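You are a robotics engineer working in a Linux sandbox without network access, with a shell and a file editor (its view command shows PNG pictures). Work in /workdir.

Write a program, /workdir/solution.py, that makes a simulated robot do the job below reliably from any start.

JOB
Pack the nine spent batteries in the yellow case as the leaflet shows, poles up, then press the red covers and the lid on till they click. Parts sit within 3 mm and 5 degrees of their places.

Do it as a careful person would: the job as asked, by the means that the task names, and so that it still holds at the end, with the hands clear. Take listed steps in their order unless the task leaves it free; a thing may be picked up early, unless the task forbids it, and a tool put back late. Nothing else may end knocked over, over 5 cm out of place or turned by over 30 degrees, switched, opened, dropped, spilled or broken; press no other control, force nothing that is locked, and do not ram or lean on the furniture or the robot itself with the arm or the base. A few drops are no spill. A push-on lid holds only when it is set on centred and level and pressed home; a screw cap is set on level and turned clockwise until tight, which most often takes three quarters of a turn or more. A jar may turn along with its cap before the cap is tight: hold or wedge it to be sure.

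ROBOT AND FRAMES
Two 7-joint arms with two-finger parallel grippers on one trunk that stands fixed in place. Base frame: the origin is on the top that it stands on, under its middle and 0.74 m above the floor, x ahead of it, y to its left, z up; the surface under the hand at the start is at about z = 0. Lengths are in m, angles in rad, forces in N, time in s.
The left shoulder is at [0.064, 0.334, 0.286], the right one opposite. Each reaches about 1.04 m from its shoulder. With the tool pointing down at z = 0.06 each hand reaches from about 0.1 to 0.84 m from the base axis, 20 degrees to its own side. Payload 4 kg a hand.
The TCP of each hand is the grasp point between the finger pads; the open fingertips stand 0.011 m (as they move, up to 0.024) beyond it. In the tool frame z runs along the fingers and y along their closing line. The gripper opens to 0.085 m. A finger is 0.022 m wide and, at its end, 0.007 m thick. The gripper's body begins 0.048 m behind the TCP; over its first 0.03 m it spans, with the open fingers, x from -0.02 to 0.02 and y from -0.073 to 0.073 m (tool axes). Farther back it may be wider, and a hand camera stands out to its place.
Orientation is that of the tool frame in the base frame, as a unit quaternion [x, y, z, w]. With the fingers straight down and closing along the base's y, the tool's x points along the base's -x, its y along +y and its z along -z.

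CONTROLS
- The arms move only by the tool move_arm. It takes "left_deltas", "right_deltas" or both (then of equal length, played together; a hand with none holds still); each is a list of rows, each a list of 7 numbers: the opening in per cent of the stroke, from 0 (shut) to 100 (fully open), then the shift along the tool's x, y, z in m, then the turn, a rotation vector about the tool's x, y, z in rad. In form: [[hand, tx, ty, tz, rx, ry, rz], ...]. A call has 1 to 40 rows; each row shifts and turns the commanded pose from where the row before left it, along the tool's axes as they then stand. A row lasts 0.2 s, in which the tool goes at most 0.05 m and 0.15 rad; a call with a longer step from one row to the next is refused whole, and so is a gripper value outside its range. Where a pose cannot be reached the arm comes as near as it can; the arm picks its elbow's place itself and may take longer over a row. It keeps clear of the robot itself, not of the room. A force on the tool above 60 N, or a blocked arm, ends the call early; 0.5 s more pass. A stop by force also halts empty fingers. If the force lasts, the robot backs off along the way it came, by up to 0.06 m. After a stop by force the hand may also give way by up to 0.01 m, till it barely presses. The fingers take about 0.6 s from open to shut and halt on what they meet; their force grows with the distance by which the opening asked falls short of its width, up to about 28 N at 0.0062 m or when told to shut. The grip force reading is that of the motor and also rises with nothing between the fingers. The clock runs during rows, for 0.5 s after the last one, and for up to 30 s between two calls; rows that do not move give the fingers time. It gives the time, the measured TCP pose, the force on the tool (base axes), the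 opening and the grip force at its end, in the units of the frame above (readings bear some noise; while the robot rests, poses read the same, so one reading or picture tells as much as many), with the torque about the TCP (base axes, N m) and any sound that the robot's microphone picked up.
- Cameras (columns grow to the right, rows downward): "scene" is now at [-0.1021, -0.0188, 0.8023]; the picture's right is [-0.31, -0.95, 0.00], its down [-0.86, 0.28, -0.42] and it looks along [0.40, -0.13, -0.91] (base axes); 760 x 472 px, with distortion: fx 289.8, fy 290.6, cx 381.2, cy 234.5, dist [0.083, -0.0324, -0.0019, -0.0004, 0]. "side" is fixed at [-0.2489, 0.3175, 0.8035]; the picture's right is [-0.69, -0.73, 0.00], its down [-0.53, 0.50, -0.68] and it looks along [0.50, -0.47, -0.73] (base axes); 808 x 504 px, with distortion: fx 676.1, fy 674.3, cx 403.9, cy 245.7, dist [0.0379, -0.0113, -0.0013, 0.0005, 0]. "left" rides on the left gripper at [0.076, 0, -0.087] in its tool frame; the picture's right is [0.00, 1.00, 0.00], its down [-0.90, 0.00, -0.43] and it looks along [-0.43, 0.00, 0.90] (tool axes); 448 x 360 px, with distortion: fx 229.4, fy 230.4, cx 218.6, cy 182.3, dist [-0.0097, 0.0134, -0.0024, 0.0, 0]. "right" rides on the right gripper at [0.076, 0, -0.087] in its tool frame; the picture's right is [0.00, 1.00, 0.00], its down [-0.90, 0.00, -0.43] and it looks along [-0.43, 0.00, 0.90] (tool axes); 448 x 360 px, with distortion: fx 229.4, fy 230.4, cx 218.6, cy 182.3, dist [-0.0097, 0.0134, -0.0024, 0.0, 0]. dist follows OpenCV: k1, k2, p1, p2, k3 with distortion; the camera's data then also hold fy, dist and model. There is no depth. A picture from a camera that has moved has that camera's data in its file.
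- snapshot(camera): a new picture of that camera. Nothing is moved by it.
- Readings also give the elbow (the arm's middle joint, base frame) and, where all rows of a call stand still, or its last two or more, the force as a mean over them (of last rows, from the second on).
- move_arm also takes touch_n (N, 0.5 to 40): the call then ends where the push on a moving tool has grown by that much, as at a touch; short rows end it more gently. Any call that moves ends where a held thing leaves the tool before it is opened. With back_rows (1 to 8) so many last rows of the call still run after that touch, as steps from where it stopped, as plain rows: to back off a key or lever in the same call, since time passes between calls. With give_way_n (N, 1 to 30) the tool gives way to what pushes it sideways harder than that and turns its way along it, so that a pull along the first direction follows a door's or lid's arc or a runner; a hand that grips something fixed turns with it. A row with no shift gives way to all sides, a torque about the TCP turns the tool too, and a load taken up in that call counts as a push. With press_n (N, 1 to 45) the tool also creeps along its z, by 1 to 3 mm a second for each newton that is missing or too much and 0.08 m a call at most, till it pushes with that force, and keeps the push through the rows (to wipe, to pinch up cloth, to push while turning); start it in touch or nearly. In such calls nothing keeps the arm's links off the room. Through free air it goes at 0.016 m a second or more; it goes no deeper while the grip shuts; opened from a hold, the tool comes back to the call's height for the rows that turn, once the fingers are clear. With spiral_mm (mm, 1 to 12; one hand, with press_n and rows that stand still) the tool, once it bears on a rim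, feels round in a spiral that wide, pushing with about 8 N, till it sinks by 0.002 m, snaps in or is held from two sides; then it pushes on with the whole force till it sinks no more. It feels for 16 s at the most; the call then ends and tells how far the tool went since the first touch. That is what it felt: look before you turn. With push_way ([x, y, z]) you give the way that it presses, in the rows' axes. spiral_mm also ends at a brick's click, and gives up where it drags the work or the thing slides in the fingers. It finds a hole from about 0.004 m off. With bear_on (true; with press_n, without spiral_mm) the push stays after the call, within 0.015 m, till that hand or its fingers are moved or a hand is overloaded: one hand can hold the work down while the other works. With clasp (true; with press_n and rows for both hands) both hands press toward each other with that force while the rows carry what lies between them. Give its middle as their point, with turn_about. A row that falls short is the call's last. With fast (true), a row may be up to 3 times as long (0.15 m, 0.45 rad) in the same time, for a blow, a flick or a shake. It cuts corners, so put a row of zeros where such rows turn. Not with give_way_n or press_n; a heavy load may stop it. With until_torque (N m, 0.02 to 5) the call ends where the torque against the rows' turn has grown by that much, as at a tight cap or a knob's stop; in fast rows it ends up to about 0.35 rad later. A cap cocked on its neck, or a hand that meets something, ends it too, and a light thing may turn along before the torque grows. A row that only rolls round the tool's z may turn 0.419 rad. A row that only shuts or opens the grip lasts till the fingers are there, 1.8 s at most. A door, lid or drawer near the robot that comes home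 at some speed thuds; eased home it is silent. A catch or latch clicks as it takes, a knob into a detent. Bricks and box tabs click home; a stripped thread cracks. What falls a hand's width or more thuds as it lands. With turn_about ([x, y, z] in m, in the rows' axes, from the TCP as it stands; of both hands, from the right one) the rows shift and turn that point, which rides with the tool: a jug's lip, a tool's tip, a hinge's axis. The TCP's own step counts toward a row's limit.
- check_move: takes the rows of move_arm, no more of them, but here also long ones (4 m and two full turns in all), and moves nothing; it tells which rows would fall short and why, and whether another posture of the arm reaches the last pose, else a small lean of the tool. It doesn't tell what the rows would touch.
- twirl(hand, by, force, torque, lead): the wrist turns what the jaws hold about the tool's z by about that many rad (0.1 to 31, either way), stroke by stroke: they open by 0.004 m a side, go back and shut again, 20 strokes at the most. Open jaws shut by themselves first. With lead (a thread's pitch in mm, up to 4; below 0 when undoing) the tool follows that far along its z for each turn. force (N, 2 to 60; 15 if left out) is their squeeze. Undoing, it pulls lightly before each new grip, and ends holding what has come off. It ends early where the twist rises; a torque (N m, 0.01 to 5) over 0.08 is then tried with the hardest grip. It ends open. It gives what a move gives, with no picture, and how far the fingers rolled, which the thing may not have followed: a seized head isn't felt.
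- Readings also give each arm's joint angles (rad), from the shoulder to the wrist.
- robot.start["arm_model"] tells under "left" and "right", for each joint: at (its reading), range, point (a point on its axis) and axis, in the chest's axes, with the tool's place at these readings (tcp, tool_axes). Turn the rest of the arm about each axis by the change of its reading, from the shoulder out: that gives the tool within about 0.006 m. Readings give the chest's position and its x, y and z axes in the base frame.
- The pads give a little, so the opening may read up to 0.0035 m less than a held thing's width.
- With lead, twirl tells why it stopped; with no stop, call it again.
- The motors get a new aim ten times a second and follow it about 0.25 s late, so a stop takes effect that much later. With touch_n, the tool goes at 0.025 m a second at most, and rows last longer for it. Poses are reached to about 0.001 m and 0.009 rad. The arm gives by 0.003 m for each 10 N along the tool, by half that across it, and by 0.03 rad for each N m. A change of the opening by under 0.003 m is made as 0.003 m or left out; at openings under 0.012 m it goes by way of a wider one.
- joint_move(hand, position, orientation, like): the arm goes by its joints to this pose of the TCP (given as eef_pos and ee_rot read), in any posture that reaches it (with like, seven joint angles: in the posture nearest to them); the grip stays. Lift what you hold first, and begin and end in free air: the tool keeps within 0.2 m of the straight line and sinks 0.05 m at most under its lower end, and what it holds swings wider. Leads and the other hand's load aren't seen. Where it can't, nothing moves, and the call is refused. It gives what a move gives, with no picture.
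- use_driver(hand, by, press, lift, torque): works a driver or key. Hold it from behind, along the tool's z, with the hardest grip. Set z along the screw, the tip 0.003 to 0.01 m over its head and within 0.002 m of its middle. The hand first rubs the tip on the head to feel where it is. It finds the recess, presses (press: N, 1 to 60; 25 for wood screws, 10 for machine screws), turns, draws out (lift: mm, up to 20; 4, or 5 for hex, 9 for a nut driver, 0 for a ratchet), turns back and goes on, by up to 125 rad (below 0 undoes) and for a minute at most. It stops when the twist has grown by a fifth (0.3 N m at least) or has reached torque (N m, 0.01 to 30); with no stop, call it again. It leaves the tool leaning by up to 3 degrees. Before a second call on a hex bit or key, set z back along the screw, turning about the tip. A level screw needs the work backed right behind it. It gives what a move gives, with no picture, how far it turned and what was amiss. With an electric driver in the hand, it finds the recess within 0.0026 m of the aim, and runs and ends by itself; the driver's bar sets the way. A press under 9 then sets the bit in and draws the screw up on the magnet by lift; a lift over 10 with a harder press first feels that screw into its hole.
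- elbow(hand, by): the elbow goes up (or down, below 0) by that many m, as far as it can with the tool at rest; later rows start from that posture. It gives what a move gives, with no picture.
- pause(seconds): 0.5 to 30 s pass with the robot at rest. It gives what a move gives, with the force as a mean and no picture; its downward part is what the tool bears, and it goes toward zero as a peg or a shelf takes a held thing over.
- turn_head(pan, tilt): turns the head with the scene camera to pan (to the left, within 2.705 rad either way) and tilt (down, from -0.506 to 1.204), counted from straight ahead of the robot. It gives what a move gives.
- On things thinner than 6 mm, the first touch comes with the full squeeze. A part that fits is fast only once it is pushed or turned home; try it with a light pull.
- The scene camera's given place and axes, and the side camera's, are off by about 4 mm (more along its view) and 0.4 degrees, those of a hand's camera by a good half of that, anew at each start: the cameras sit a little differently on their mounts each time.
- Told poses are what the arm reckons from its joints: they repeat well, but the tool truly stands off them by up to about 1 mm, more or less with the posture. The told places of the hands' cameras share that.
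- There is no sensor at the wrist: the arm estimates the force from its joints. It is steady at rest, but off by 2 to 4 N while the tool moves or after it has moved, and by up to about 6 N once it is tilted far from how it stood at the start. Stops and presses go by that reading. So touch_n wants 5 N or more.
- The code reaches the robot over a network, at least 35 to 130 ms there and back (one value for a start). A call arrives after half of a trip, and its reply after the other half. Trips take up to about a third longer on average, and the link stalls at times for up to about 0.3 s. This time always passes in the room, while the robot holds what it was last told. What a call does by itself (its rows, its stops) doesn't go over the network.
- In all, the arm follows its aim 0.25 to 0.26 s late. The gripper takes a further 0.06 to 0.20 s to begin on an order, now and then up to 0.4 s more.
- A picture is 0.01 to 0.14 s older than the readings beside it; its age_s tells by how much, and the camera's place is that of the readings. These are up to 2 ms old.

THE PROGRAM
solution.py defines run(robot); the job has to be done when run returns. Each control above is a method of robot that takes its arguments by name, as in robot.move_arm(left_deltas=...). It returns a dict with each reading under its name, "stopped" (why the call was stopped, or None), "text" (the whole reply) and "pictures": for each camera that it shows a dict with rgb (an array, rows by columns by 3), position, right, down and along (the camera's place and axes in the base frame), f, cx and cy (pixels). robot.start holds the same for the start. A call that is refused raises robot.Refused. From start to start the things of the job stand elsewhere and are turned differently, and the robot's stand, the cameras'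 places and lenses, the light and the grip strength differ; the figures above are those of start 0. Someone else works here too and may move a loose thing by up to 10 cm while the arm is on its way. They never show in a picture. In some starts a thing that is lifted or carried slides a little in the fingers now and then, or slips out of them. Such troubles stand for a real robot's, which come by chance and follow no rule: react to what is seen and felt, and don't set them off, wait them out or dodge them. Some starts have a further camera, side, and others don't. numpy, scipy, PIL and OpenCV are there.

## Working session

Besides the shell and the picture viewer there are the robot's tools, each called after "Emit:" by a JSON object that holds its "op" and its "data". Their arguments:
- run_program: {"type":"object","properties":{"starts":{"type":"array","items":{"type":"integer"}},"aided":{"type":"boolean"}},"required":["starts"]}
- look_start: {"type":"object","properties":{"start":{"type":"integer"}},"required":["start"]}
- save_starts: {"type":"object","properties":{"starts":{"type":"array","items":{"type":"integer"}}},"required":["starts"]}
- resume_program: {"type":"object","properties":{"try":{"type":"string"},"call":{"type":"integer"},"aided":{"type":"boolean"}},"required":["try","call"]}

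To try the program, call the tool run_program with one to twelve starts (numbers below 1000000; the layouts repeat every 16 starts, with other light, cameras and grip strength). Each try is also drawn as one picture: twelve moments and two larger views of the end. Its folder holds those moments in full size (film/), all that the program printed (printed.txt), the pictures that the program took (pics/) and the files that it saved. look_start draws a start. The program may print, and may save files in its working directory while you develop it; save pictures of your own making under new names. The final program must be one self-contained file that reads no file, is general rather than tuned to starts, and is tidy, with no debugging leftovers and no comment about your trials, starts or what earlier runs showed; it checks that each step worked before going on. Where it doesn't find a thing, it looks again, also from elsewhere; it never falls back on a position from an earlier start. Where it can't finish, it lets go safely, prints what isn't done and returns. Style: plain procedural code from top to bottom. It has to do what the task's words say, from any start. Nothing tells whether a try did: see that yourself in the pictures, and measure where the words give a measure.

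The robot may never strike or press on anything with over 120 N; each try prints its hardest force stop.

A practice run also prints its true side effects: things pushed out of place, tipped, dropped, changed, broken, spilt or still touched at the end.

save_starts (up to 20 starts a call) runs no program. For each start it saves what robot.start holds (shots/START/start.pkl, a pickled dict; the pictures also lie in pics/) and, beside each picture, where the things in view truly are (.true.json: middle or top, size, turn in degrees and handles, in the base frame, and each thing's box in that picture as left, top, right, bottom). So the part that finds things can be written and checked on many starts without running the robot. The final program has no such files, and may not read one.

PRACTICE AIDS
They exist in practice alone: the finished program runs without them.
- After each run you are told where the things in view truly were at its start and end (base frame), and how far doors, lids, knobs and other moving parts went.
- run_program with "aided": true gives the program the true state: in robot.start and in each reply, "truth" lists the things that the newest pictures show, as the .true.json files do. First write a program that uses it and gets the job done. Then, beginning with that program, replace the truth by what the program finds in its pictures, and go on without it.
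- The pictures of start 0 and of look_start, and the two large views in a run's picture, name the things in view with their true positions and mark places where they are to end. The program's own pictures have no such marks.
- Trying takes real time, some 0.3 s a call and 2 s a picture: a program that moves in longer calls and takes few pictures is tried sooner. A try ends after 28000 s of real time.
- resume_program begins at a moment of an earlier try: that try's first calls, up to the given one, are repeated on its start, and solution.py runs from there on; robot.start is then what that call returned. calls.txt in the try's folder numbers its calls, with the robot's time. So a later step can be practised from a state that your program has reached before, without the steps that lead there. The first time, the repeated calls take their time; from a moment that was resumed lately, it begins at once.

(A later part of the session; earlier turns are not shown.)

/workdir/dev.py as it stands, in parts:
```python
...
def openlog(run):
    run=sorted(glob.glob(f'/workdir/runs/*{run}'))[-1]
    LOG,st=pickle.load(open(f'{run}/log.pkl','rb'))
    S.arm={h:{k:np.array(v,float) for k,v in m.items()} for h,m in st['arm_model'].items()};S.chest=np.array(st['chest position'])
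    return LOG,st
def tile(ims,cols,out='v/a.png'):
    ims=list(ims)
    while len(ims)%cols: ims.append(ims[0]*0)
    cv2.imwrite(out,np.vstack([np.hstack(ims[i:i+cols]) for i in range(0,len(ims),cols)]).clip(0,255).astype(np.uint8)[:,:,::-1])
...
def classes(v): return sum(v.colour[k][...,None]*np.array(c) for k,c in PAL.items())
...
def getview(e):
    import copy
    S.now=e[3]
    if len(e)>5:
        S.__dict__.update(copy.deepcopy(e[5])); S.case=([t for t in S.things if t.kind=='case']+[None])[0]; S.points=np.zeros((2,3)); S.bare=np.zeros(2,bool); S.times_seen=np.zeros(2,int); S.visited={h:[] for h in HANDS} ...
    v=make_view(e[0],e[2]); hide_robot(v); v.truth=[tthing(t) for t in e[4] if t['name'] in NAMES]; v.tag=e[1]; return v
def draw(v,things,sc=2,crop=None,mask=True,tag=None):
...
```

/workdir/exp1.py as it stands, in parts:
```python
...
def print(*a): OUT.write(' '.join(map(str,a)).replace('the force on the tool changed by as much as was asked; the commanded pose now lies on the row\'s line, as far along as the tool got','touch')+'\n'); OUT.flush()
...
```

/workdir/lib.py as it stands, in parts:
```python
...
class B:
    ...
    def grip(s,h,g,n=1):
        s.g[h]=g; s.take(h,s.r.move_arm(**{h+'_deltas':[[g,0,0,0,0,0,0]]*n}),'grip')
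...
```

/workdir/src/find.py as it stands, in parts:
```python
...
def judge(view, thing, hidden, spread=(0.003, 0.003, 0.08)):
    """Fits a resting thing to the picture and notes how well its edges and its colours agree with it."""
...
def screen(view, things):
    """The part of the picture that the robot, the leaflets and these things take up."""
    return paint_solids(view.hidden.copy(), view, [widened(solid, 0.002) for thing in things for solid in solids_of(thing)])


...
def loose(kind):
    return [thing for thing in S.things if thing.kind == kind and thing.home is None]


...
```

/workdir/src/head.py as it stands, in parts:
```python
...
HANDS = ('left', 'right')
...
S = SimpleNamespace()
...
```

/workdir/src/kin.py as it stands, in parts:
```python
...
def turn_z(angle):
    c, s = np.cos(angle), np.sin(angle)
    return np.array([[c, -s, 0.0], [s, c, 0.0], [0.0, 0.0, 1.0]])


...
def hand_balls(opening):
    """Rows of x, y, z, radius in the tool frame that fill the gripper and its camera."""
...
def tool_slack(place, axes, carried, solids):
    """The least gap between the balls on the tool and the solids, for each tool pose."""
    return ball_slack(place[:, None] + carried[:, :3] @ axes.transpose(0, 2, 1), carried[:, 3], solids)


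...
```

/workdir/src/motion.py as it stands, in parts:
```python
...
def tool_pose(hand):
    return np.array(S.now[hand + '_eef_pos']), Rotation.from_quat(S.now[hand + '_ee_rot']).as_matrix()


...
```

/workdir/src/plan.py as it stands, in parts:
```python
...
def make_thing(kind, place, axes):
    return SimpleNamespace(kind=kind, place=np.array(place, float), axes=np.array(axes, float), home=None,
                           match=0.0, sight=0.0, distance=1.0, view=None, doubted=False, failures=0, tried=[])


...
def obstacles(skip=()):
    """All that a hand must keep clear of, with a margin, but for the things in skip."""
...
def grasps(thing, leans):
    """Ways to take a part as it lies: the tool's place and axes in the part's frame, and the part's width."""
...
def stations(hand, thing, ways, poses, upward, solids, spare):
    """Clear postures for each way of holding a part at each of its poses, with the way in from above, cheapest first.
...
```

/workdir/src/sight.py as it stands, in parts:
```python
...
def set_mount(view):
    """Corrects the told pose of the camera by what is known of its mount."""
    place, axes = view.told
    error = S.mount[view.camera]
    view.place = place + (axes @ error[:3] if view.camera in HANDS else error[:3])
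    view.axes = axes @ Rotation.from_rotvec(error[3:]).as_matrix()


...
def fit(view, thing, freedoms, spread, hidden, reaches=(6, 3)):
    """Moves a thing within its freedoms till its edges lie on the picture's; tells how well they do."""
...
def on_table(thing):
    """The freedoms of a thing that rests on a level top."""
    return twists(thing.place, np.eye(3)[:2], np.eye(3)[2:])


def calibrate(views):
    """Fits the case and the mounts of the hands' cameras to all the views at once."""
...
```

View /workdir/v/a.png

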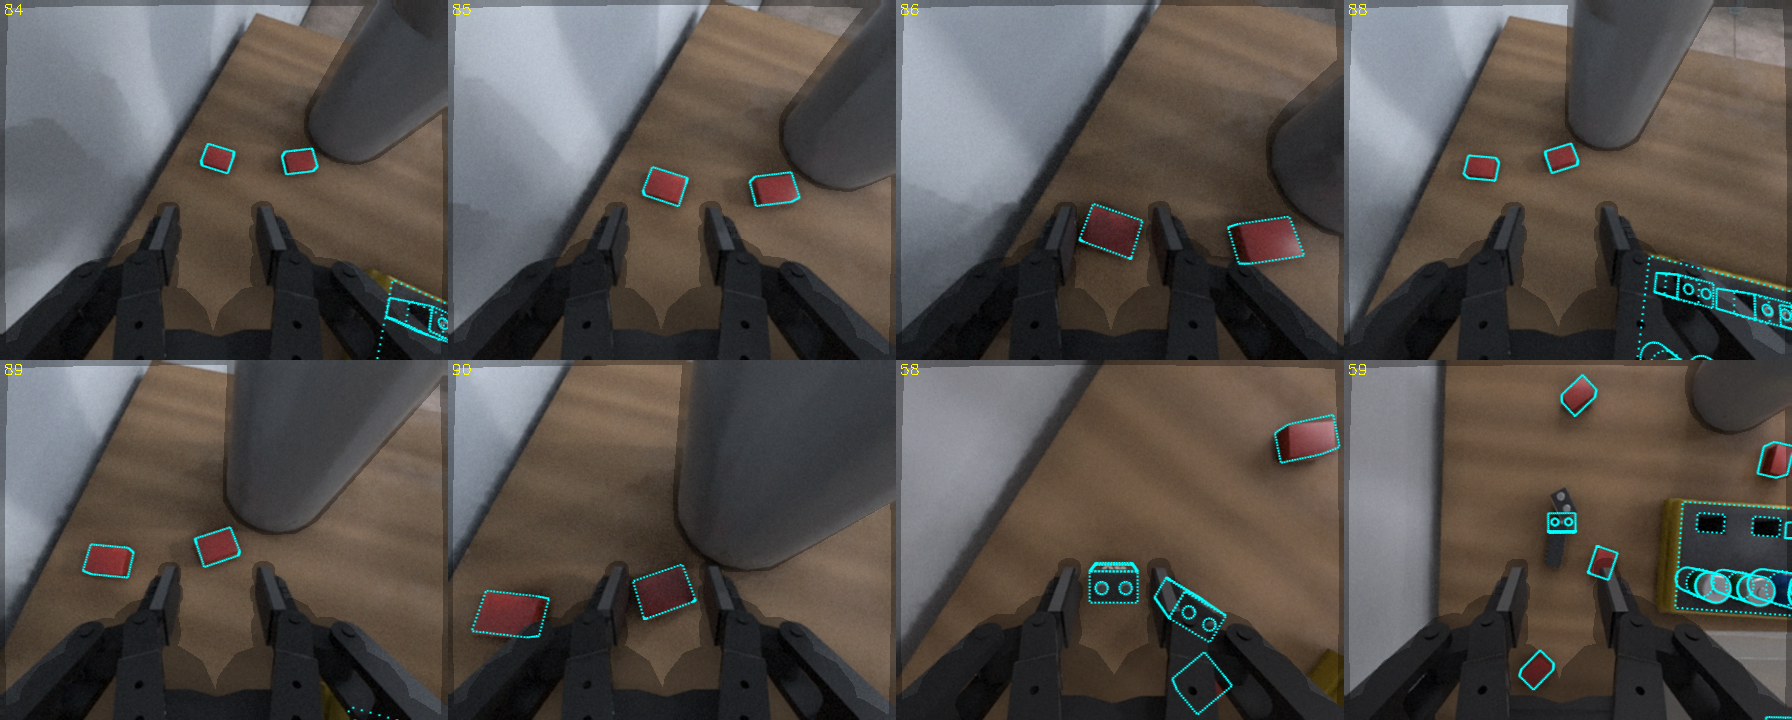

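```bash
cd /workdir; cat > t9.py <<'E'
exec(open('dev.py').read())
for run in sys.argv[1:]:
    LOG,st=openlog(run)
    idx=[i for i,e in enumerate(LOG) if e[0]!='scene' and i>=8 and (e[1].endswith('insert') or e[1].endswith('let_go') or e[1] in('study_room',))][:34]
    V=[]
    for i in idx:
        v=getview(LOG[i]); v.i=i
        v.hidden=screen(v,[t for t in S.things+S.held if t.kind!='case']); V.append(v)
    getview(LOG[17]); m0=dict(S.mount); c0=S.case.place.copy()
    def res():
        out=[]
        for v in V:
            set_mount(v); th=make_thing('case',S.case.place,S.case.axes); m=fit(v,th,on_table(th),[.002,.002,.01],v.hidden); out.append((th.place-S.case.place)[:2]*1e3)
        return np.array(out)
    r=res(); print(run,'yaws',[(v.camera[0],int(np.degrees(np.arctan2(*v.axes[[1,0],2])))) for v in V[:8]])
    print('  first8 ',m0['left']*1e3,m0['right']*1e3,'rms',np.sqrt((r[:8]**2).sum(1).mean()).round(2),np.sqrt((r[8:]**2).sum(1).mean()).round(2), 'max',np.hypot(*r.T).max().round(1))
    calibrate(V); r=res()
    print('  all    ',S.mount['left']*1e3,S.mount['right']*1e3,'rms',np.sqrt((r[:8]**2).sum(1).mean()).round(2),np.sqrt((r[8:]**2).sum(1).mean()).round(2),(S.case.place-c0)*1e3)
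E
python3 t9.py 014_start0 014_start9 014_start6 014_start12 | sed 's/\(\.[0-9]\)[0-9]*/\1/g'; python3 - <<'E'
exec(open('dev.py').read())
LOG,st=openlog('014_start4'); getview(LOG[-1]); S.working='right'; S.opening={h:.04 for h in HANDS}
th=loose('cover')[0]; print(th.place,S.side_wall,[s[:7] for s in S.room]); S.points=np.array([[.35,-.3,0],[.4,-.35,0]]); S.bare=np.ones(2,bool)
for name,solids in (('all',obstacles([th])),('no wall',[s for i,s in enumerate(obstacles([th])) if i!=1]),('no leaflet',[s for i,s in enumerate(obstacles([th])) if i!=3])):
  for askew in(0,-.33,.33):
    ways=grasps(th,np.radians([0,-15,15,-30,30,-42,42,-52,52])); R=turn_z(askew)@th.axes
    print(name,askew,[round(1000*tool_slack((th.place+R@w.place)[None],(R@w.axes)[None],hand_balls(w.width+.014),solids[1:])[0]) for w in ways], len(stations('right',th,ways,lambda w:[(th.place,R)],False,solids,.014)))
E
```

```text
014_start0 yaws [('l', -179), ('l', 60), ('l', -29), ('l', -88), ('r', 120), ('r', -149), ('r', 0), ('r', -89)]
  first8  [-0.1 -1.3  -5.8 -0.9  6.6  -1.9] [ 0.0  1.5 -3.8  4.0  6.5 -1.1] rms 0.9 1.7 max 2.4
  all     [ -0.8  -5.4  -6.8 -15.5   9.1  -1.7 ] [-2.5 -1.9  -2.0 -9.4 14.1  0.5] rms 1.1 1.2 [ 0.3 -0.5  0.   ]
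014_start9 yaws [('l', -179), ('l', 59), ('l', -30), ('l', -90), ('r', 119), ('r', -150), ('r', 0), ('r', -90)]
  first8  [ 0.8  1.2 -0.0 -2.7  0.1 -3.8] [-1.0  0.2 -1.1 -1.5 -1.0  1.0] rms 0.3 0.8 max 1.7
  all     [ 1.5  0.2  0.2  -6.8 -1.9 -6.3] [-2.2 -0.7 -0.6 -4.7  3.8  2.4] rms 0.4 0.4 [ 0.2 -0.1  0.   ]
014_start6 yaws [('l', 179), ('l', 59), ('l', -29), ('l', -89), ('r', 119), ('r', -150), ('r', 0), ('r', -90)]
  first8  [ 0.7 -2.0  3.3 -0.0  2.1  3.3  ] [ 0.6  1.3 -1.1  -3.2 -0.0  1.2] rms 0.2 0.8 max 1.5
  all     [ 0.5 -1.6  3.9  0.8  3.3 -0.3] [-0.3  0.4 -1.2 -6.7  4.1 -1.8] rms 0.3 0.6 [ 0.0 -0.2  0.   ]
014_start12 yaws [('l', 59), ('l', -60), ('l', -150), ('l', -179), ('r', 89), ('r', -90), ('r', -30), ('r', 149)]
  first8  [ 0.1 -1.0   6.7 -5.5  -0.8  2.0] [ 0.6  1.9 -3.8  9.9 -3.1  4.1] rms 0.6 1.1 max 2.3
  all     [-1.6 -1.9  6.7 -9.1  6.2 -0.5] [-1.7  0.4 -3.4  4.8  5.9  4.2 ] rms 0.7 0.8 [-0.0 -0.0   0.   ]
[ 0.549 -0.371  0.006] -0.45750000000001384 [array([ 0.   , -1.473,  1.   ,  3.   ,  1.   ,  2.   ,  0.   ]), array([1.688, 0.   , 1.   , 1.   , 3.   , 2.   , 0.   ]), array([ 0.655, -0.108,  0.073,  0.164,  0.212,  0.1  ,  0.   ]), array([0.655, 0.44 , 0.073, 0.164, 0.195, 0.1  , 0.   ])]
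all 0 [-10, -22, -36, -37, -69, -53, -92, -64, -106, -15, -4, -30, -32, -48, -51, -64, -70, -78, -22, -16, -25, -16, -33, -15, -55, -14, -70, -22, -25, -16, -24, -16, -24, -15, -34, -14] 0
all -0.33 [-17, -38, -34, -57, -68, -73, -88, -84, -102, -37, -16, -58, -25, -81, -44, -99, -62, -110, -22, -24, -14, -22, -31, -25, -52, -28, -65, -22, -14, -24, -7, -22, -8, -25, -26, -28] 0
all 0.33 [-6, -17, -35, -36, -70, -42, -91, -53, -105, 6, -1, -17, -28, -36, -47, -42, -65, -53, -17, -9, -32, -4, -43, 0, -55, 1, -68, -17, -25, -9, -36, -4, -40, 0, -43, -2] 3
no wall 0 [-10, -22, 14, -37, 28, -53, 28, -64, 29, -15, -3, -30, 17, -48, 28, -64, 29, -78, -22, -16, -25, -16, -33, -15, -55, -14, -70, -22, -25, -16, -24, -16, -24, -15, -34, -14] 37
no wall -0.33 [-17, -38, 14, -57, 20, -73, 20, -84, 21, -37, -16, -58, 15, -81, 20, -99, 21, -110, -22, -24, -14, -22, -31, -25, -52, -28, -65, -22, -14, -24, -7, -22, -8, -25, -26, -28] 46
no wall 0.33 [2, -17, 17, -36, 22, -42, 22, -53, 23, 6, 10, -17, 20, -36, 22, -42, 23, -53, -17, -9, -32, -4, -43, 0, -55, 1, -68, -17, -25, -9, -36, -4, -40, 0, -43, 1] 30
no leaflet 0 [-9, 23, -36, 50, -69, 50, -92, 50, -106, 31, -4, 50, -32, 50, -51, 50, -70, 39, 24, 25, 0, 26, -33, 27, -55, 27, -70, 24, 23, 25, 4, 26, -15, 27, -34, 27] 50
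no leaflet -0.33 [-4, 26, -34, 48, -68, 43, -88, 39, -102, 34, 1, 48, -25, 34, -44, 26, -62, 21, 27, 37, 3, 44, -31, 49, -52, 50, -65, 28, 20, 37, 12, 44, -8, 49, -26, 46] 33
no leaflet 0.33 [-6, 25, -35, 50, -70, 45, -91, 32, -105, 32, -1, 50, -28, 36, -47, 23, -65, -9, 27, 20, 2, 14, -33, 10, -55, 7, -68, 27, 33, 18, 9, 8, -11, 2, -29, -2] 50
```

```bash
cd /workdir; grep -B8 -A3 "CASE True \[-0.49" runs/014_start13/out.txt | sed 's/^ *//' | cut -c1-200; grep -B3 -m1 "CASE False" runs/014_start3/out.txt | cut -c1-150;  python3 - <<'E'
exec(open('dev.py').read())
ims=[]
for run in('014_start3','014_start0','014_start6','014_start9'):
  LOG,st=openlog(run); out=[]
  for i,e in enumerate(LOG):
    if e[1].endswith('insert'):
        v=getview(e); th=S.held[0]; p,a=tool_pose(e[0]); th.axes=a@S.grip.axes.T; th.place=p-th.axes@S.grip.place
        hid=screen(v,[t for t in S.things+S.held if t.kind!='case']); c=make_thing('case',S.case.place,S.case.axes); m=judge(v,c,hid,(.002,.002,.015)); out.append(f'{m:.2f}/{c.sight:.2f}')
        if (m<.3 and th.kind!='lid' and len(ims)<2) or (run=='014_start0' and np.linalg.norm(c.place-S.case.place)>.0022 and len(ims)<6): v.hidden=hid; ims+=[draw(v,[c],1,tag=f'{i} {m:.2f}'),classes(v).clip(0,255)]
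  print(run,*out)
tile(ims,4)
E
```

```text
# 159 move_arm SPIRAL r [ 299.2 -202.6   61.1] F [-0.8, 0.5, 6.3] w 0.0255  
# 160 move_arm  r [ 299.3 -202.4   61.1] F [-1.8, -0.9, -1.5] w 0.0255 stopped in row 2 (right hand): touch 
pack medium cell 1 # 164 cpu 11
parts_to_take medium cell # 164 cpu 11
take medium cell[ 172. -160.   25.]up1 [552] # 164 cpu 12
close_in medium cell[ 172. -160.   25.]up1 plan(left lean 0 cost 2.2) # 169 cpu 12
insert plan(left lean 0 cost 2.2) 1 # 177 cpu 12
pic52 held err[ 0.3 -0.6 -0.1] tilt0 case err[ 0.  -5.   0.5] tilt0 yaw-1
CASE True [-0.49  -4.731  0.   ]
sink left medium cell [ 0.298 -0.243  0.061]  # 181 cpu 12
# 183 move_arm  l [ 298.5 -243.6   60.8] F [-0.2, -0.3, 2.4] w 0.0255 stopped in row 8 (left hand): touch 
pack block 0 # 187 cpu 12
  close_in block[ 226. -402.   24.]up1 plan(left lean 24 cost 4.6) # 264 cpu 17
 insert plan(left lean 24 cost 4.6) 3 # 272 cpu 17
    pic73 held err[-0.6 -0.1  0. ] tilt1 yaw-0 case err[-0.9 -0.9  0.5] tilt0 yaw0
   CASE False [0. 0. 0.]
014_start3 0.53/0.35 0.44/0.33 0.61/0.57 0.56/0.43 0.49/0.28 0.72/0.51 0.73/0.49 0.58/0.24 0.23/0.05 0.21/0.04 0.23/0.05 0.21/0.04 0.61/0.19 0.44/0.06 0.58/0.13 0.59/0.14 0.47/0.08 0.00/0.00
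014_start0 0.67/0.83 0.67/0.74 0.64/0.55 0.61/0.49 0.52/0.54 0.55/0.47 0.60/0.22 0.66/0.31 0.56/0.16 0.58/0.12 0.61/0.15 0.56/0.11
014_start6 0.69/0.77 0.69/0.72 0.64/0.76 0.58/0.66 0.53/0.47 0.68/0.51 0.71/0.48 0.72/0.40 0.61/0.19 0.46/0.07 0.60/0.14 0.54/0.11 0.45/0.07 0.00/0.00
014_start9 0.62/0.81 0.54/0.33 0.57/0.41 0.58/0.55 0.59/0.51 0.55/0.47 0.54/0.43 0.62/0.39 0.54/0.17 0.68/0.21 0.58/0.16 0.56/0.14 0.48/0.08 0.00/0.00
```

View /workdir/v/a.png

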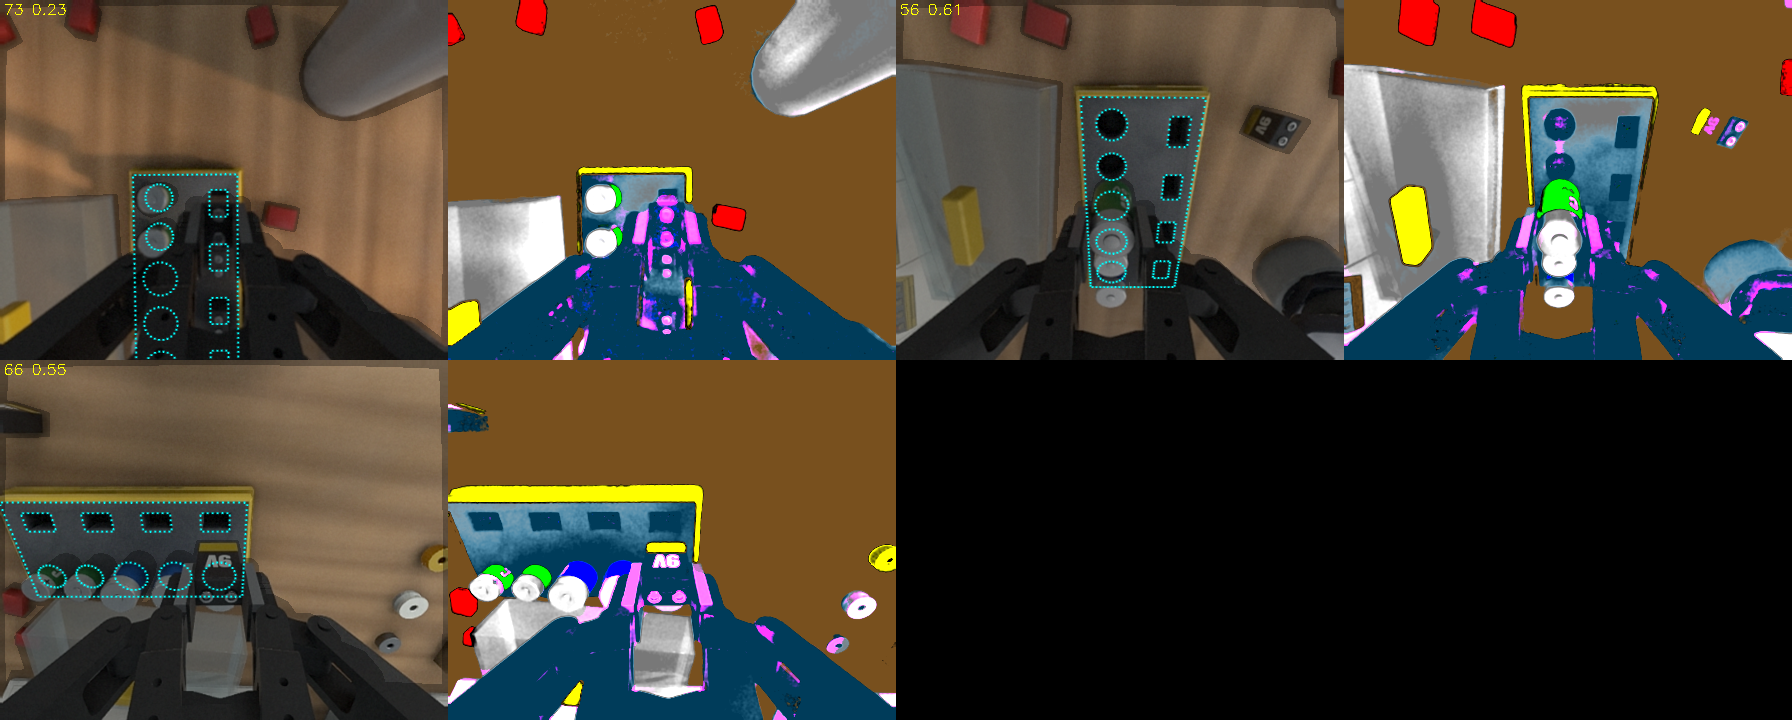

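```bash
cd /workdir && ls && wc -l src/*.py && cat build.py ed.py spy.py rep.sh && cat src/head.py src/kin.py
```

```text
__pycache__
ba.py
build.py
col.py
crop.py
dbg.py
dev.py
dv.py
ed.py
exp1.py
lib.py
offl.py
ov.py
pics
pt.py
rep.sh
runs
shots
show.py
solution.py
spy.py
src
start0
t1.py
t2.py
t3.py
t4.py
t5.py
t6.py
t7.py
t8.py
t9.py
tile.py
v
  206 src/find.py
   53 src/head.py
  315 src/job.py
  187 src/kin.py
  189 src/look.py
   66 src/motion.py
  237 src/plan.py
  271 src/sight.py
 1524 total
import sys
src='\n\n'.join(open(f'/workdir/src/{f}.py').read().strip('\n')+'\n' for f in('head','kin','plan','motion','sight','find','look','job'))
if 'dev' in sys.argv: src+='\n\n'+open('/workdir/spy.py').read()
for extra in sys.argv[2:]: src+='\n\n'+open(extra).read()
open('/workdir/solution.py','w').write(src); compile(src,'s','exec'); print(len(src.splitlines()),'lines')
def sub(f,a,b):
    s=open('/workdir/src/'+f).read(); assert s.count(a)>=1,(f,a); open('/workdir/src/'+f,'w').write(s.replace(a,b))
def cut(f,a,b,new):
    s=open('/workdir/src/'+f).read(); i=s.index(a); j=s.index(b,i) if b else len(s); open('/workdir/src/'+f,'w').write(s[:i]+new+s[j:])
import pickle,time,traceback,copy,builtins
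np.set_printoptions(precision=3,suppress=True,linewidth=200)
NAMES={'large round battery':'large cell','medium round battery':'medium cell','block battery':'block','pole cover':'cover','battery case lid':'lid','battery case':'case'}
LOG=[];OUT=open('out.txt','w');DEPTH=[0];TRUTH=[[]]
def log(*a): OUT.write(' '.join(map(str,a)).replace("the force on the tool changed by as much as was asked; the commanded pose now lies on the row's line, as far along as the tool got",'touch')+'\n'); OUT.flush()
class Spy:
    def __init__(s,r): s.r=r; s.start=r.start; s.Refused=r.Refused; s.n=0
    def __getattr__(s,name):
        def call(**k):
            s.n+=1
            try: r=getattr(s.r,name)(**k)
            except s.r.Refused as e: log('REFUSED',name,e); raise
            if name=='snapshot':
                T=r.get('truth',[]); T=T['things'] if isinstance(T,dict) else T; TRUTH[0]=T; cam=k['camera']
                LOG.append((cam,'/'.join(f.name for f in traceback.extract_stack() if f.name in WRAP or f.name=='let_go'),r['pictures'][cam],{a:v for a,v in S.now.items() if a not in('pictures','truth','arm_model')},T,
                   dict(things=[slim(t) for t in S.things],held=[slim(t) for t in S.held],mount=copy.deepcopy(S.mount),room=S.room,leaflets=S.leaflets,middle=S.middle,side_wall=getattr(S,'side_wall',0),upset=S.upset,grip=getattr(S,'grip',None),call=s.n)))
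            elif name!='turn_head':
                h=k.get('hand') or ('left' if 'left_deltas' in k else 'right')
                if r['stopped'] or r.get('heard') or 'spiral_mm' in k: log(' '*DEPTH[0],'  #',s.n,name,'SPIRAL' if 'spiral_mm' in k else '',h[0],np.array(r[h+'_eef_pos'])*1e3,'F',r[h+'_force'],'w',r[h+'_width'],r['stopped'] or '',r.get('heard') or '')
            return r
        return call
def slim(t):
    t=copy.copy(t); t.view=None; return t
def brief(a):
    if isinstance(a,SimpleNamespace):
        if hasattr(a,'kind'): return f'{a.kind}{a.place*1e3//1}up{a.axes[2,2]:.0f}'
        if hasattr(a,'take'): return f'plan({a.hand} lean {np.degrees(np.arccos(-a.take.axes[2,2].clip(-1,1))):.0f} cost {a.cost:.1f})'
        return 'ns'
    if isinstance(a,list): return f'[{len(a)}]'
    return '' if callable(a) or (isinstance(a,np.ndarray) and a.size>3) or isinstance(a,dict) else str(a)
def err(t):
    c=[x for x in TRUTH[0] if NAMES.get(x['name'])==t.kind]
    if not c: return 'notruth'
    x=min(c,key=lambda x:np.linalg.norm(x['centre']-t.place)); d=(x['centre']-t.place)*1e3
    return f"err{d.round(1)} tilt{x['tilt']}"+('' if t.kind in CELLS else f" yaw{(x['yaw']-np.degrees(np.arctan2(t.axes[1,0],t.axes[0,0]))+90)%180-90:.0f}")
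WRAP='study_room search overview parts_to_take look_at find_case_again pack take close_in set_down put_back relay sink press_home insert finish calibrate'.split()
def wrap(name):
    f=globals()[name]
    def g(*a,**k):
        log(' '*DEPTH[0]+name,*map(brief,a),'#',S.robot.n,'cpu',round(time.process_time())); DEPTH[0]+=1
        try: r=f(*a,**k)
        finally: DEPTH[0]-=1
        if r is False or name=='calibrate' or (r is None and name in('take','look_at')): log(' '*DEPTH[0]+name,'->',r)
        return r
    globals()[name]=g
for n in WRAP: wrap(n)
_look,_notice,_travel,_check,_run=look,notice,travel,check_case,run
def notice(view):
    before=[(t,t.doubted,t.place) for t in S.things]; _notice(view); p=' '*DEPTH[0]+f'  pic{len(LOG)-1}'
    for t in S.things:
        b=[x for x in before if x[0] is t]
        if not b: log(p,'NEW',brief(t),f'm{t.match:.2f} d{t.distance:.2f}',err(t))
        elif t.doubted and not b[0][1]: log(p,'DOUBT',brief(t),err(t))
        elif np.linalg.norm(t.place-b[0][2])>.003: log(p,'SHIFT',brief(t),(t.place-b[0][2])*1e3,err(t))
    for t,_,_ in before:
        if not any(t is x for x in S.things): log(p,'GONE',brief(t),err(t))
    for t in S.held:
        if TRUTH[0]: log(p,'held',err(t),'case',err(S.case))
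def travel(hand,goal):
    r=_travel(hand,goal)
    if not r: log(' '*DEPTH[0],'NO TRAVEL',hand,joints(hand),goal)
    return r
def check_case(view):
    p=S.case.place; r=_check(view)
    if not r or np.linalg.norm(p-S.case.place)>.0015: log(' '*DEPTH[0],'CASE',r,(S.case.place-p)*1e3)
    return r
def run(robot):
    spy=Spy(robot)
    try: _run(spy)
    except Exception: log(traceback.format_exc()); print(traceback.format_exc()[-600:])
    finally:
        log('END calls',spy.n,'time',S.now['time_s'],'cpu',round(time.process_time()))
        pickle.dump((LOG,{k:v for k,v in robot.start.items() if k!='pictures'}),open('log.pkl','wb'))
#!/bin/bash
# short report of the newest batch (or given prefix)
n=${1:-$(ls runs | tail -1 | cut -c1-3)}
for d in runs/${n}_*; do echo "== $d $(tail -1 $d/out.txt) spirals $(grep -c SPIRAL $d/out.txt) looks $(grep -c ' look_at \[' $d/out.txt) $(cat $d/printed.txt | head -3 | cut -c1-200)"
grep -E "GONE|DOUBT|NO TRAVEL|CASE|False|None|relay|put_back|press_home|left the tool|Error|above|blocked|REFUSED" $d/out.txt | cut -c1-170 | sed 's/^ *//' | head -${2:-12}; done
from itertools import product
from types import SimpleNamespace

import cv2
import numpy as np
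from scipy.sparse.csgraph import dijkstra
from scipy.spatial import cKDTree
from scipy.spatial.transform import Rotation

HANDS = ('left', 'right')
STROKE = 0.085
SWIVELS = np.radians([0, -25, 25, -50, 50])
# Balls along an arm: between two joints, share of the way, the hinge they flank, how far off, radius.
ARM_BALLS = [(1, 3, 0.0, 1, 0.025, 0.052), (1, 3, 0.17, 1, 0.027, 0.047), (1, 3, 0.33, 1, 0.012, 0.048), (1, 3, 0.5, 1, 0, 0.05),
             (1, 3, 0.67, 3, 0.012, 0.048), (1, 3, 0.83, 3, 0.027, 0.047), (1, 3, 1.0, 3, 0.025, 0.052),
             (3, 5, 0.22, 3, 0.027, 0.044), (3, 5, 0.44, 3, 0.012, 0.04), (3, 5, 0.64, 3, 0, 0.04), (3, 5, 0.82, 5, 0.018, 0.038),
             (3, 5, 1.0, 5, 0.02, 0.04), (5, 6, 0.3, 5, 0.018, 0.038), (5, 6, 0.56, 5, 0, 0.04), (5, 6, 0.8, 5, 0, 0.04)]

# Half sizes of the parts along their own axes; z points to the poles.
HALF = {'large cell': np.array([0.0165, 0.0165, 0.0305]), 'medium cell': np.array([0.013, 0.013, 0.025]),
        'block': np.array([0.013, 0.0085, 0.024]), 'cover': np.array([0.0155, 0.011, 0.0065]),
        'lid': np.array([0.1205, 0.0605, 0.0425]), 'case': np.array([0.1205, 0.0605, 0.0165])}
CELLS = ('large cell', 'medium cell')
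# The places in the case, along its own x and y.
PLACES = {'large cell': [(-0.088, 0.027), (-0.041, 0.027), (0.006, 0.027)], 'medium cell': [(0.05, 0.027), (0.09, 0.027)],
          'block': [(x, -0.034) for x in (-0.084, -0.028, 0.028, 0.084)],
          'cover': [(x, -0.034) for x in (-0.084, -0.028, 0.028, 0.084)], 'lid': [(0.0, 0.0)]}
# Height of a part's underside when it is home, and when it first meets what it goes into.
SEAT = {'large cell': 0.008, 'medium cell': 0.008, 'block': 0.008, 'cover': 0.047, 'lid': 0.016}
MOUTH = {'large cell': 0.0323, 'medium cell': 0.0323, 'block': 0.0323, 'cover': 0.056, 'lid': 0.0323}
# How high above an upright part's underside the fingertips end.
TIP_HEIGHT = {'large cell': 0.031, 'medium cell': 0.029, 'block': 0.029, 'cover': 0.0025, 'lid': 0.068}
CARRY_HEIGHT = 0.095
S = SimpleNamespace()
HANDLE_WIDTH = 0.016
PICK_SPARE = {'large cell': 0.018, 'medium cell': 0.018, 'block': 0.016, 'cover': 0.014, 'lid': 0.02}
RELEASE_SPARE = 0.009
PRESS = {'cover': 20, 'lid': 28}
# The colours by which a thing is first spotted, and about how high up it shows them.
SEED_COLOURS = {'large cell': ['blue'], 'medium cell': ['green'], 'block': ['spot', 'slate'], 'cover': ['red'], 'lid': ['yellow'], 'case': ['slate']}
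MARK_HEIGHT = {'large cell': 0.028, 'medium cell': 0.023, 'block': 0.04, 'cover': 0.008, 'lid': 0.078, 'case': 0.032}
SIGHT = 0.45
NEW_MATCH, KNOWN_MATCH = 0.3, 0.22
WORK_ZONE = 0.45
LEAFLET_SLOPE = 0.94
PARKED = np.array([0, -0.15, 0, 0.8, 0, 1.4, 0.0])
UP = np.array([0.0, 0.0, 1.0])


class Unfinished(Exception):
    """The job cannot be carried on."""


# ---------------------------------------------------------------- kinematics

def unit(vectors):
    return vectors / np.maximum(np.linalg.norm(vectors, axis=-1, keepdims=True), 1e-12)


def turn_z(angle):
    c, s = np.cos(angle), np.sin(angle)
    return np.array([[c, -s, 0.0], [s, c, 0.0], [0.0, 0.0, 1.0]])


def turn_y(angle):
    c, s = np.cos(angle), np.sin(angle)
    return np.array([[c, 0.0, s], [0.0, 1.0, 0.0], [-s, 0.0, c]])


def tool_axes(yaw, lean=0.0):
    """Tool pointing down, its camera looking toward yaw; lean swings the fingertips that way."""
    return turn_z(yaw) @ turn_y(-lean) @ np.diag([-1.0, 1.0, -1.0])


def forward(hand, q):
    """Joint points, joint axes, TCP and tool axes for each row of joint angles."""
    model = S.arm[hand]
    q = np.atleast_2d(q)
    rot, shift = np.tile(np.eye(3), (len(q), 1, 1)), np.tile(S.chest, (len(q), 1))
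    points, axes = [], []
    for i in range(7):
        point, axis = model['point'][i], model['axis'][i] / np.linalg.norm(model['axis'][i])
        points.append(rot @ point + shift)
        axes.append(rot @ axis)
        cross = np.cross(np.eye(3), axis)
        angle = (q[:, i] - model['at'][i])[:, None, None]
        rot = rot @ (np.eye(3) + np.sin(angle) * cross + (1 - np.cos(angle)) * (cross @ cross))
        shift = points[-1] - rot @ point
    return np.stack(points, 1), np.stack(axes, 1), rot @ model['tcp'] + shift, rot @ model['tool_axes'].T


def inverse(hand, q, place, axes, rounds=6):
    """Least-motion steps from each row of q to its tool pose. Gives the angles and which arrived."""
    q = np.array(np.atleast_2d(q), float)
    for i in range(rounds + 1):
        points, joint_axes, tcp, tool = forward(hand, q)
        miss = np.hstack([place - tcp, Rotation.from_matrix(axes @ tool.transpose(0, 2, 1)).as_rotvec()])
        if i == rounds:
            return q, (np.abs(miss) * [1, 1, 1, 0.3, 0.3, 0.3]).max(1) < 0.0006
        jacobian = np.concatenate([np.cross(joint_axes, tcp[:, None] - points), joint_axes], 2)
        gram = jacobian.transpose(0, 2, 1) @ jacobian + 1e-5 * np.eye(6)
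        step = (jacobian @ np.linalg.solve(gram, miss[..., None]))[..., 0]
        q += step / np.maximum(1.0, np.abs(step).max(1, keepdims=True) / 0.3)


def postures(hand, place, axes):
    """Joint angles with the elbow swung to several sides for each tool pose, and the pose each belongs to."""
    points, hinge, tcp, tool = (value[0] for value in forward(hand, np.zeros(7)))
    upper, fore = points[3, 2] - points[1, 2], points[5, 2] - points[3, 2]
    index = np.repeat(np.arange(len(place)), len(SWIVELS) * 4)
    swivel, flip_shoulder, flip_wrist = np.tile(np.array(list(product(SWIVELS, (1, -1), (1, -1)))), (len(place), 1)).T
    span = place[index] - axes[index, :, 2] * (tcp[2] - points[5, 2]) - [points[0, 0], points[0, 1], points[1, 2]]
    length = np.linalg.norm(span, axis=1, keepdims=True)
    side = unit(np.cross(span, [0, 0, 1.0]))
    outward = np.cos(swivel)[:, None] * np.cross(side, span / length) + np.sin(swivel)[:, None] * side
    along = np.clip((length ** 2 + upper ** 2 - fore ** 2) / (2 * length), -upper, upper - 0.001)
    elbow = along * span / length + np.sqrt(upper ** 2 - along ** 2) * outward
    rot, q = np.tile(np.eye(3), (len(index), 1, 1)), np.zeros((len(index), 7))
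    for i, aim, sign in ((0, elbow, flip_shoulder), (2, span - elbow, np.ones(len(index))), (4, axes[index, :, 2], flip_wrist)):
        aim = unit(np.einsum('nji,nj->ni', rot, aim))
        bends_to = sign[:, None] * np.cross(hinge[i + 1], [0, 0, 1.0])
        q[:, i] = np.arctan2(np.cross(bends_to, aim) @ hinge[i], (bends_to * aim).sum(1))
        q[:, i + 1] = sign * np.arccos(np.clip(aim[:, 2], -1, 1))
        for k in (i, i + 1):
            rot = rot @ Rotation.from_rotvec(q[:, k, None] * unit(hinge[k])).as_matrix()
    wanted = np.einsum('nji,nj->ni', rot, axes[index, :, 0])
    q[:, 6] = np.arctan2(np.cross(tool[:, 0], wanted) @ hinge[6], wanted @ tool[:, 0])
    keep = (np.abs(q[:, 2]) < 1.9) & (np.abs(q[:, 4]) < 1.9) & (length[:, 0] < upper + fore) & (limit_room(hand, q) > -0.1)
    if not keep.any():
        return q[keep], index[keep]
    q, arrived = inverse(hand, q[keep], place[index[keep]], axes[index[keep]], 4)
    return q[arrived], index[keep][arrived]


def limit_room(hand, q):
    """How far each posture stays from the joints' ends and from the stretched arm."""
    low, high = S.arm[hand]['range'].T
    return np.minimum(np.minimum(q - low, high - q).min(1), q[:, 3] - 0.3)


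# ---------------------------------------------------------------- the robot's shape

def tip_reach(opening):
    """How far the fingertips stand beyond the TCP."""
    return np.sqrt(0.0575 ** 2 - (opening / 2 - 0.0057) ** 2) - 0.0333


def hand_balls(opening):
    """Rows of x, y, z, radius in the tool frame that fill the gripper and its camera."""
    half, tip = opening / 2, tip_reach(opening)
    knuckle = np.array([0.0552 + 0.081 * opening, -0.0635 - 0.28 * opening])
    elbow = np.array([half + 0.0255, tip - 0.051])
    balls = [(0, 0, -0.115, 0.04), (0, 0, -0.145, 0.04), (0.082, 0, -0.1, 0.021), (0.05, 0, -0.125, 0.015),
             (-0.046, 0, -0.1, 0.017), (-0.046, 0, -0.125, 0.017)]
    for side in (-1, 1):
        balls += [(x, side * (half + 0.004), tip - z, 0.0045) for x in (-0.0075, 0.0075) for z in (0.004, 0.014, 0.026)]
        balls += [(0, side * (half + 0.008), tip - 0.04, 0.0135), (0, side * (half + 0.004) * 0.7, -0.05, 0.019),
                  (0, side * 0.012, -0.085, 0.032), (0.058, side * 0.024, -0.165, 0.023)]
        balls += [(0, side * y, z, 0.013) for y, z in np.linspace(elbow - [0.004, 0], knuckle - [0.002, 0], 4)]
    return np.array(balls)


def robot_balls(hand, q, carried):
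    """Centres (rows of q, balls, 3) and radii of the moving arm, then of the balls carried on the tool."""
    points, axes, tcp, tool = forward(hand, q)
    centres, radii = [], []
    for first, last, share, hinge, spread, radius in ARM_BALLS:
        middle = points[:, first] + share * (points[:, last] - points[:, first])
        for side in (-spread, spread) if spread else (0.0,):
            centres.append(middle + side * axes[:, hinge])
            radii.append(radius)
    on_tool = tcp[:, None] + carried[:, :3] @ tool.transpose(0, 2, 1)
    return np.concatenate([np.stack(centres, 1), on_tool], 1), np.r_[radii, carried[:, 3]]


def prism(centre, half, radius=0.0, axes=np.eye(3)):
    """A box of these half sizes, widened by radius along its own x and y."""
    return np.r_[centre, half, radius, np.ravel(axes)]


def gaps(points, solid):
    """Distance from each point to a prism; below zero inside it."""
    local = np.abs((points - solid[:3]) @ solid[7:].reshape(3, 3)) - solid[3:6]
    x, y, z = local[..., 0], local[..., 1], local[..., 2]
    flat = np.hypot(np.maximum(x, 0), np.maximum(y, 0)) + np.minimum(np.maximum(x, y), 0) - solid[6]
    return np.hypot(np.maximum(flat, 0), np.maximum(z, 0)) + np.minimum(np.maximum(flat, z), 0)


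def trunk_solids():
    """The arms' bases and the head's post."""
    solids = [prism([0, 0, 0.05], [0, 0, 0.05], 0.05), prism([-0.02, 0, 0.11], [0.085, 0.022, 0.013], 0.008),
              prism([-0.058, 0, 0.46], [0, 0, 0.35], 0.02, turn_y(-0.155)), prism([-0.11, 0, 0.8], [0, 0, 0.05], 0.08)]
    for hand in HANDS:
        foot = S.arm[hand]['point'][0] + S.chest
        solids.append(prism([foot[0] - 0.005, foot[1], 0.13], [0.005, 0, 0.13], 0.047))
    return solids


def arm_solids(hand, q):
    """Three cylinders round an arm."""
    points, _, tcp, _ = forward(hand, q)
    solids = []
    for start, end, radius in ((points[0, 1], points[0, 3], 0.075), (points[0, 3], points[0, 5], 0.065), (points[0, 5], tcp[0], 0.1)):
        z = unit(end - start)
        x = unit(np.cross(z, [0.6, 0.8, 0.01]))
        half = np.linalg.norm(end - start) / 2 + 0.045
        solids.append(prism((start + end) / 2, [0, 0, half], radius, np.stack([x, np.cross(z, x), z], 1)))
    return solids


def widened(solid, margin):
    return solid + np.r_[0, 0, 0, 0, 0, margin, margin, np.zeros(9)]


def ball_slack(centres, radii, solids):
    """For each set of balls, the least gap to any solid, counted up to 5 cm."""
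    least = np.full(len(centres), 0.05)
    low, high = centres.min(0) - radii[:, None], centres.max(0) + radii[:, None]
    middle, extent = (low + high) / 2, np.linalg.norm(high - low, axis=1) / 2
    for solid in solids:
        near = gaps(middle, solid) < extent + 0.05
        if near.any():
            least = np.minimum(least, (gaps(centres[:, near], solid) - radii[near]).min(1))
    return least


def tool_slack(place, axes, carried, solids):
    """The least gap between the balls on the tool and the solids, for each tool pose."""
    return ball_slack(place[:, None] + carried[:, :3] @ axes.transpose(0, 2, 1), carried[:, 3], solids)


def arm_slack(hand, q, carried, solids):
    """The least gap between an arm and the solids or the robot itself, for each posture."""
    q = np.atleast_2d(q)
    centres, radii = robot_balls(hand, q, carried)
    own = [widened(solid, 0.008) for solid in trunk_solids()] + [widened(solid, 0.02) for solid in arm_solids(other(hand), S.resting[other(hand)])]
    least = np.minimum(ball_slack(centres[:, 2:], radii[2:], solids), ball_slack(centres[:, 6:], radii[6:], own))
    on_tool = slice(len(radii) - len(carried), None)
    to_shoulder = np.linalg.norm(centres[:, on_tool, None] - centres[:, None, :7], axis=3) - radii[on_tool, None] - radii[:7]
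    return np.minimum(least, to_shoulder.min((1, 2)) - 0.008)
```

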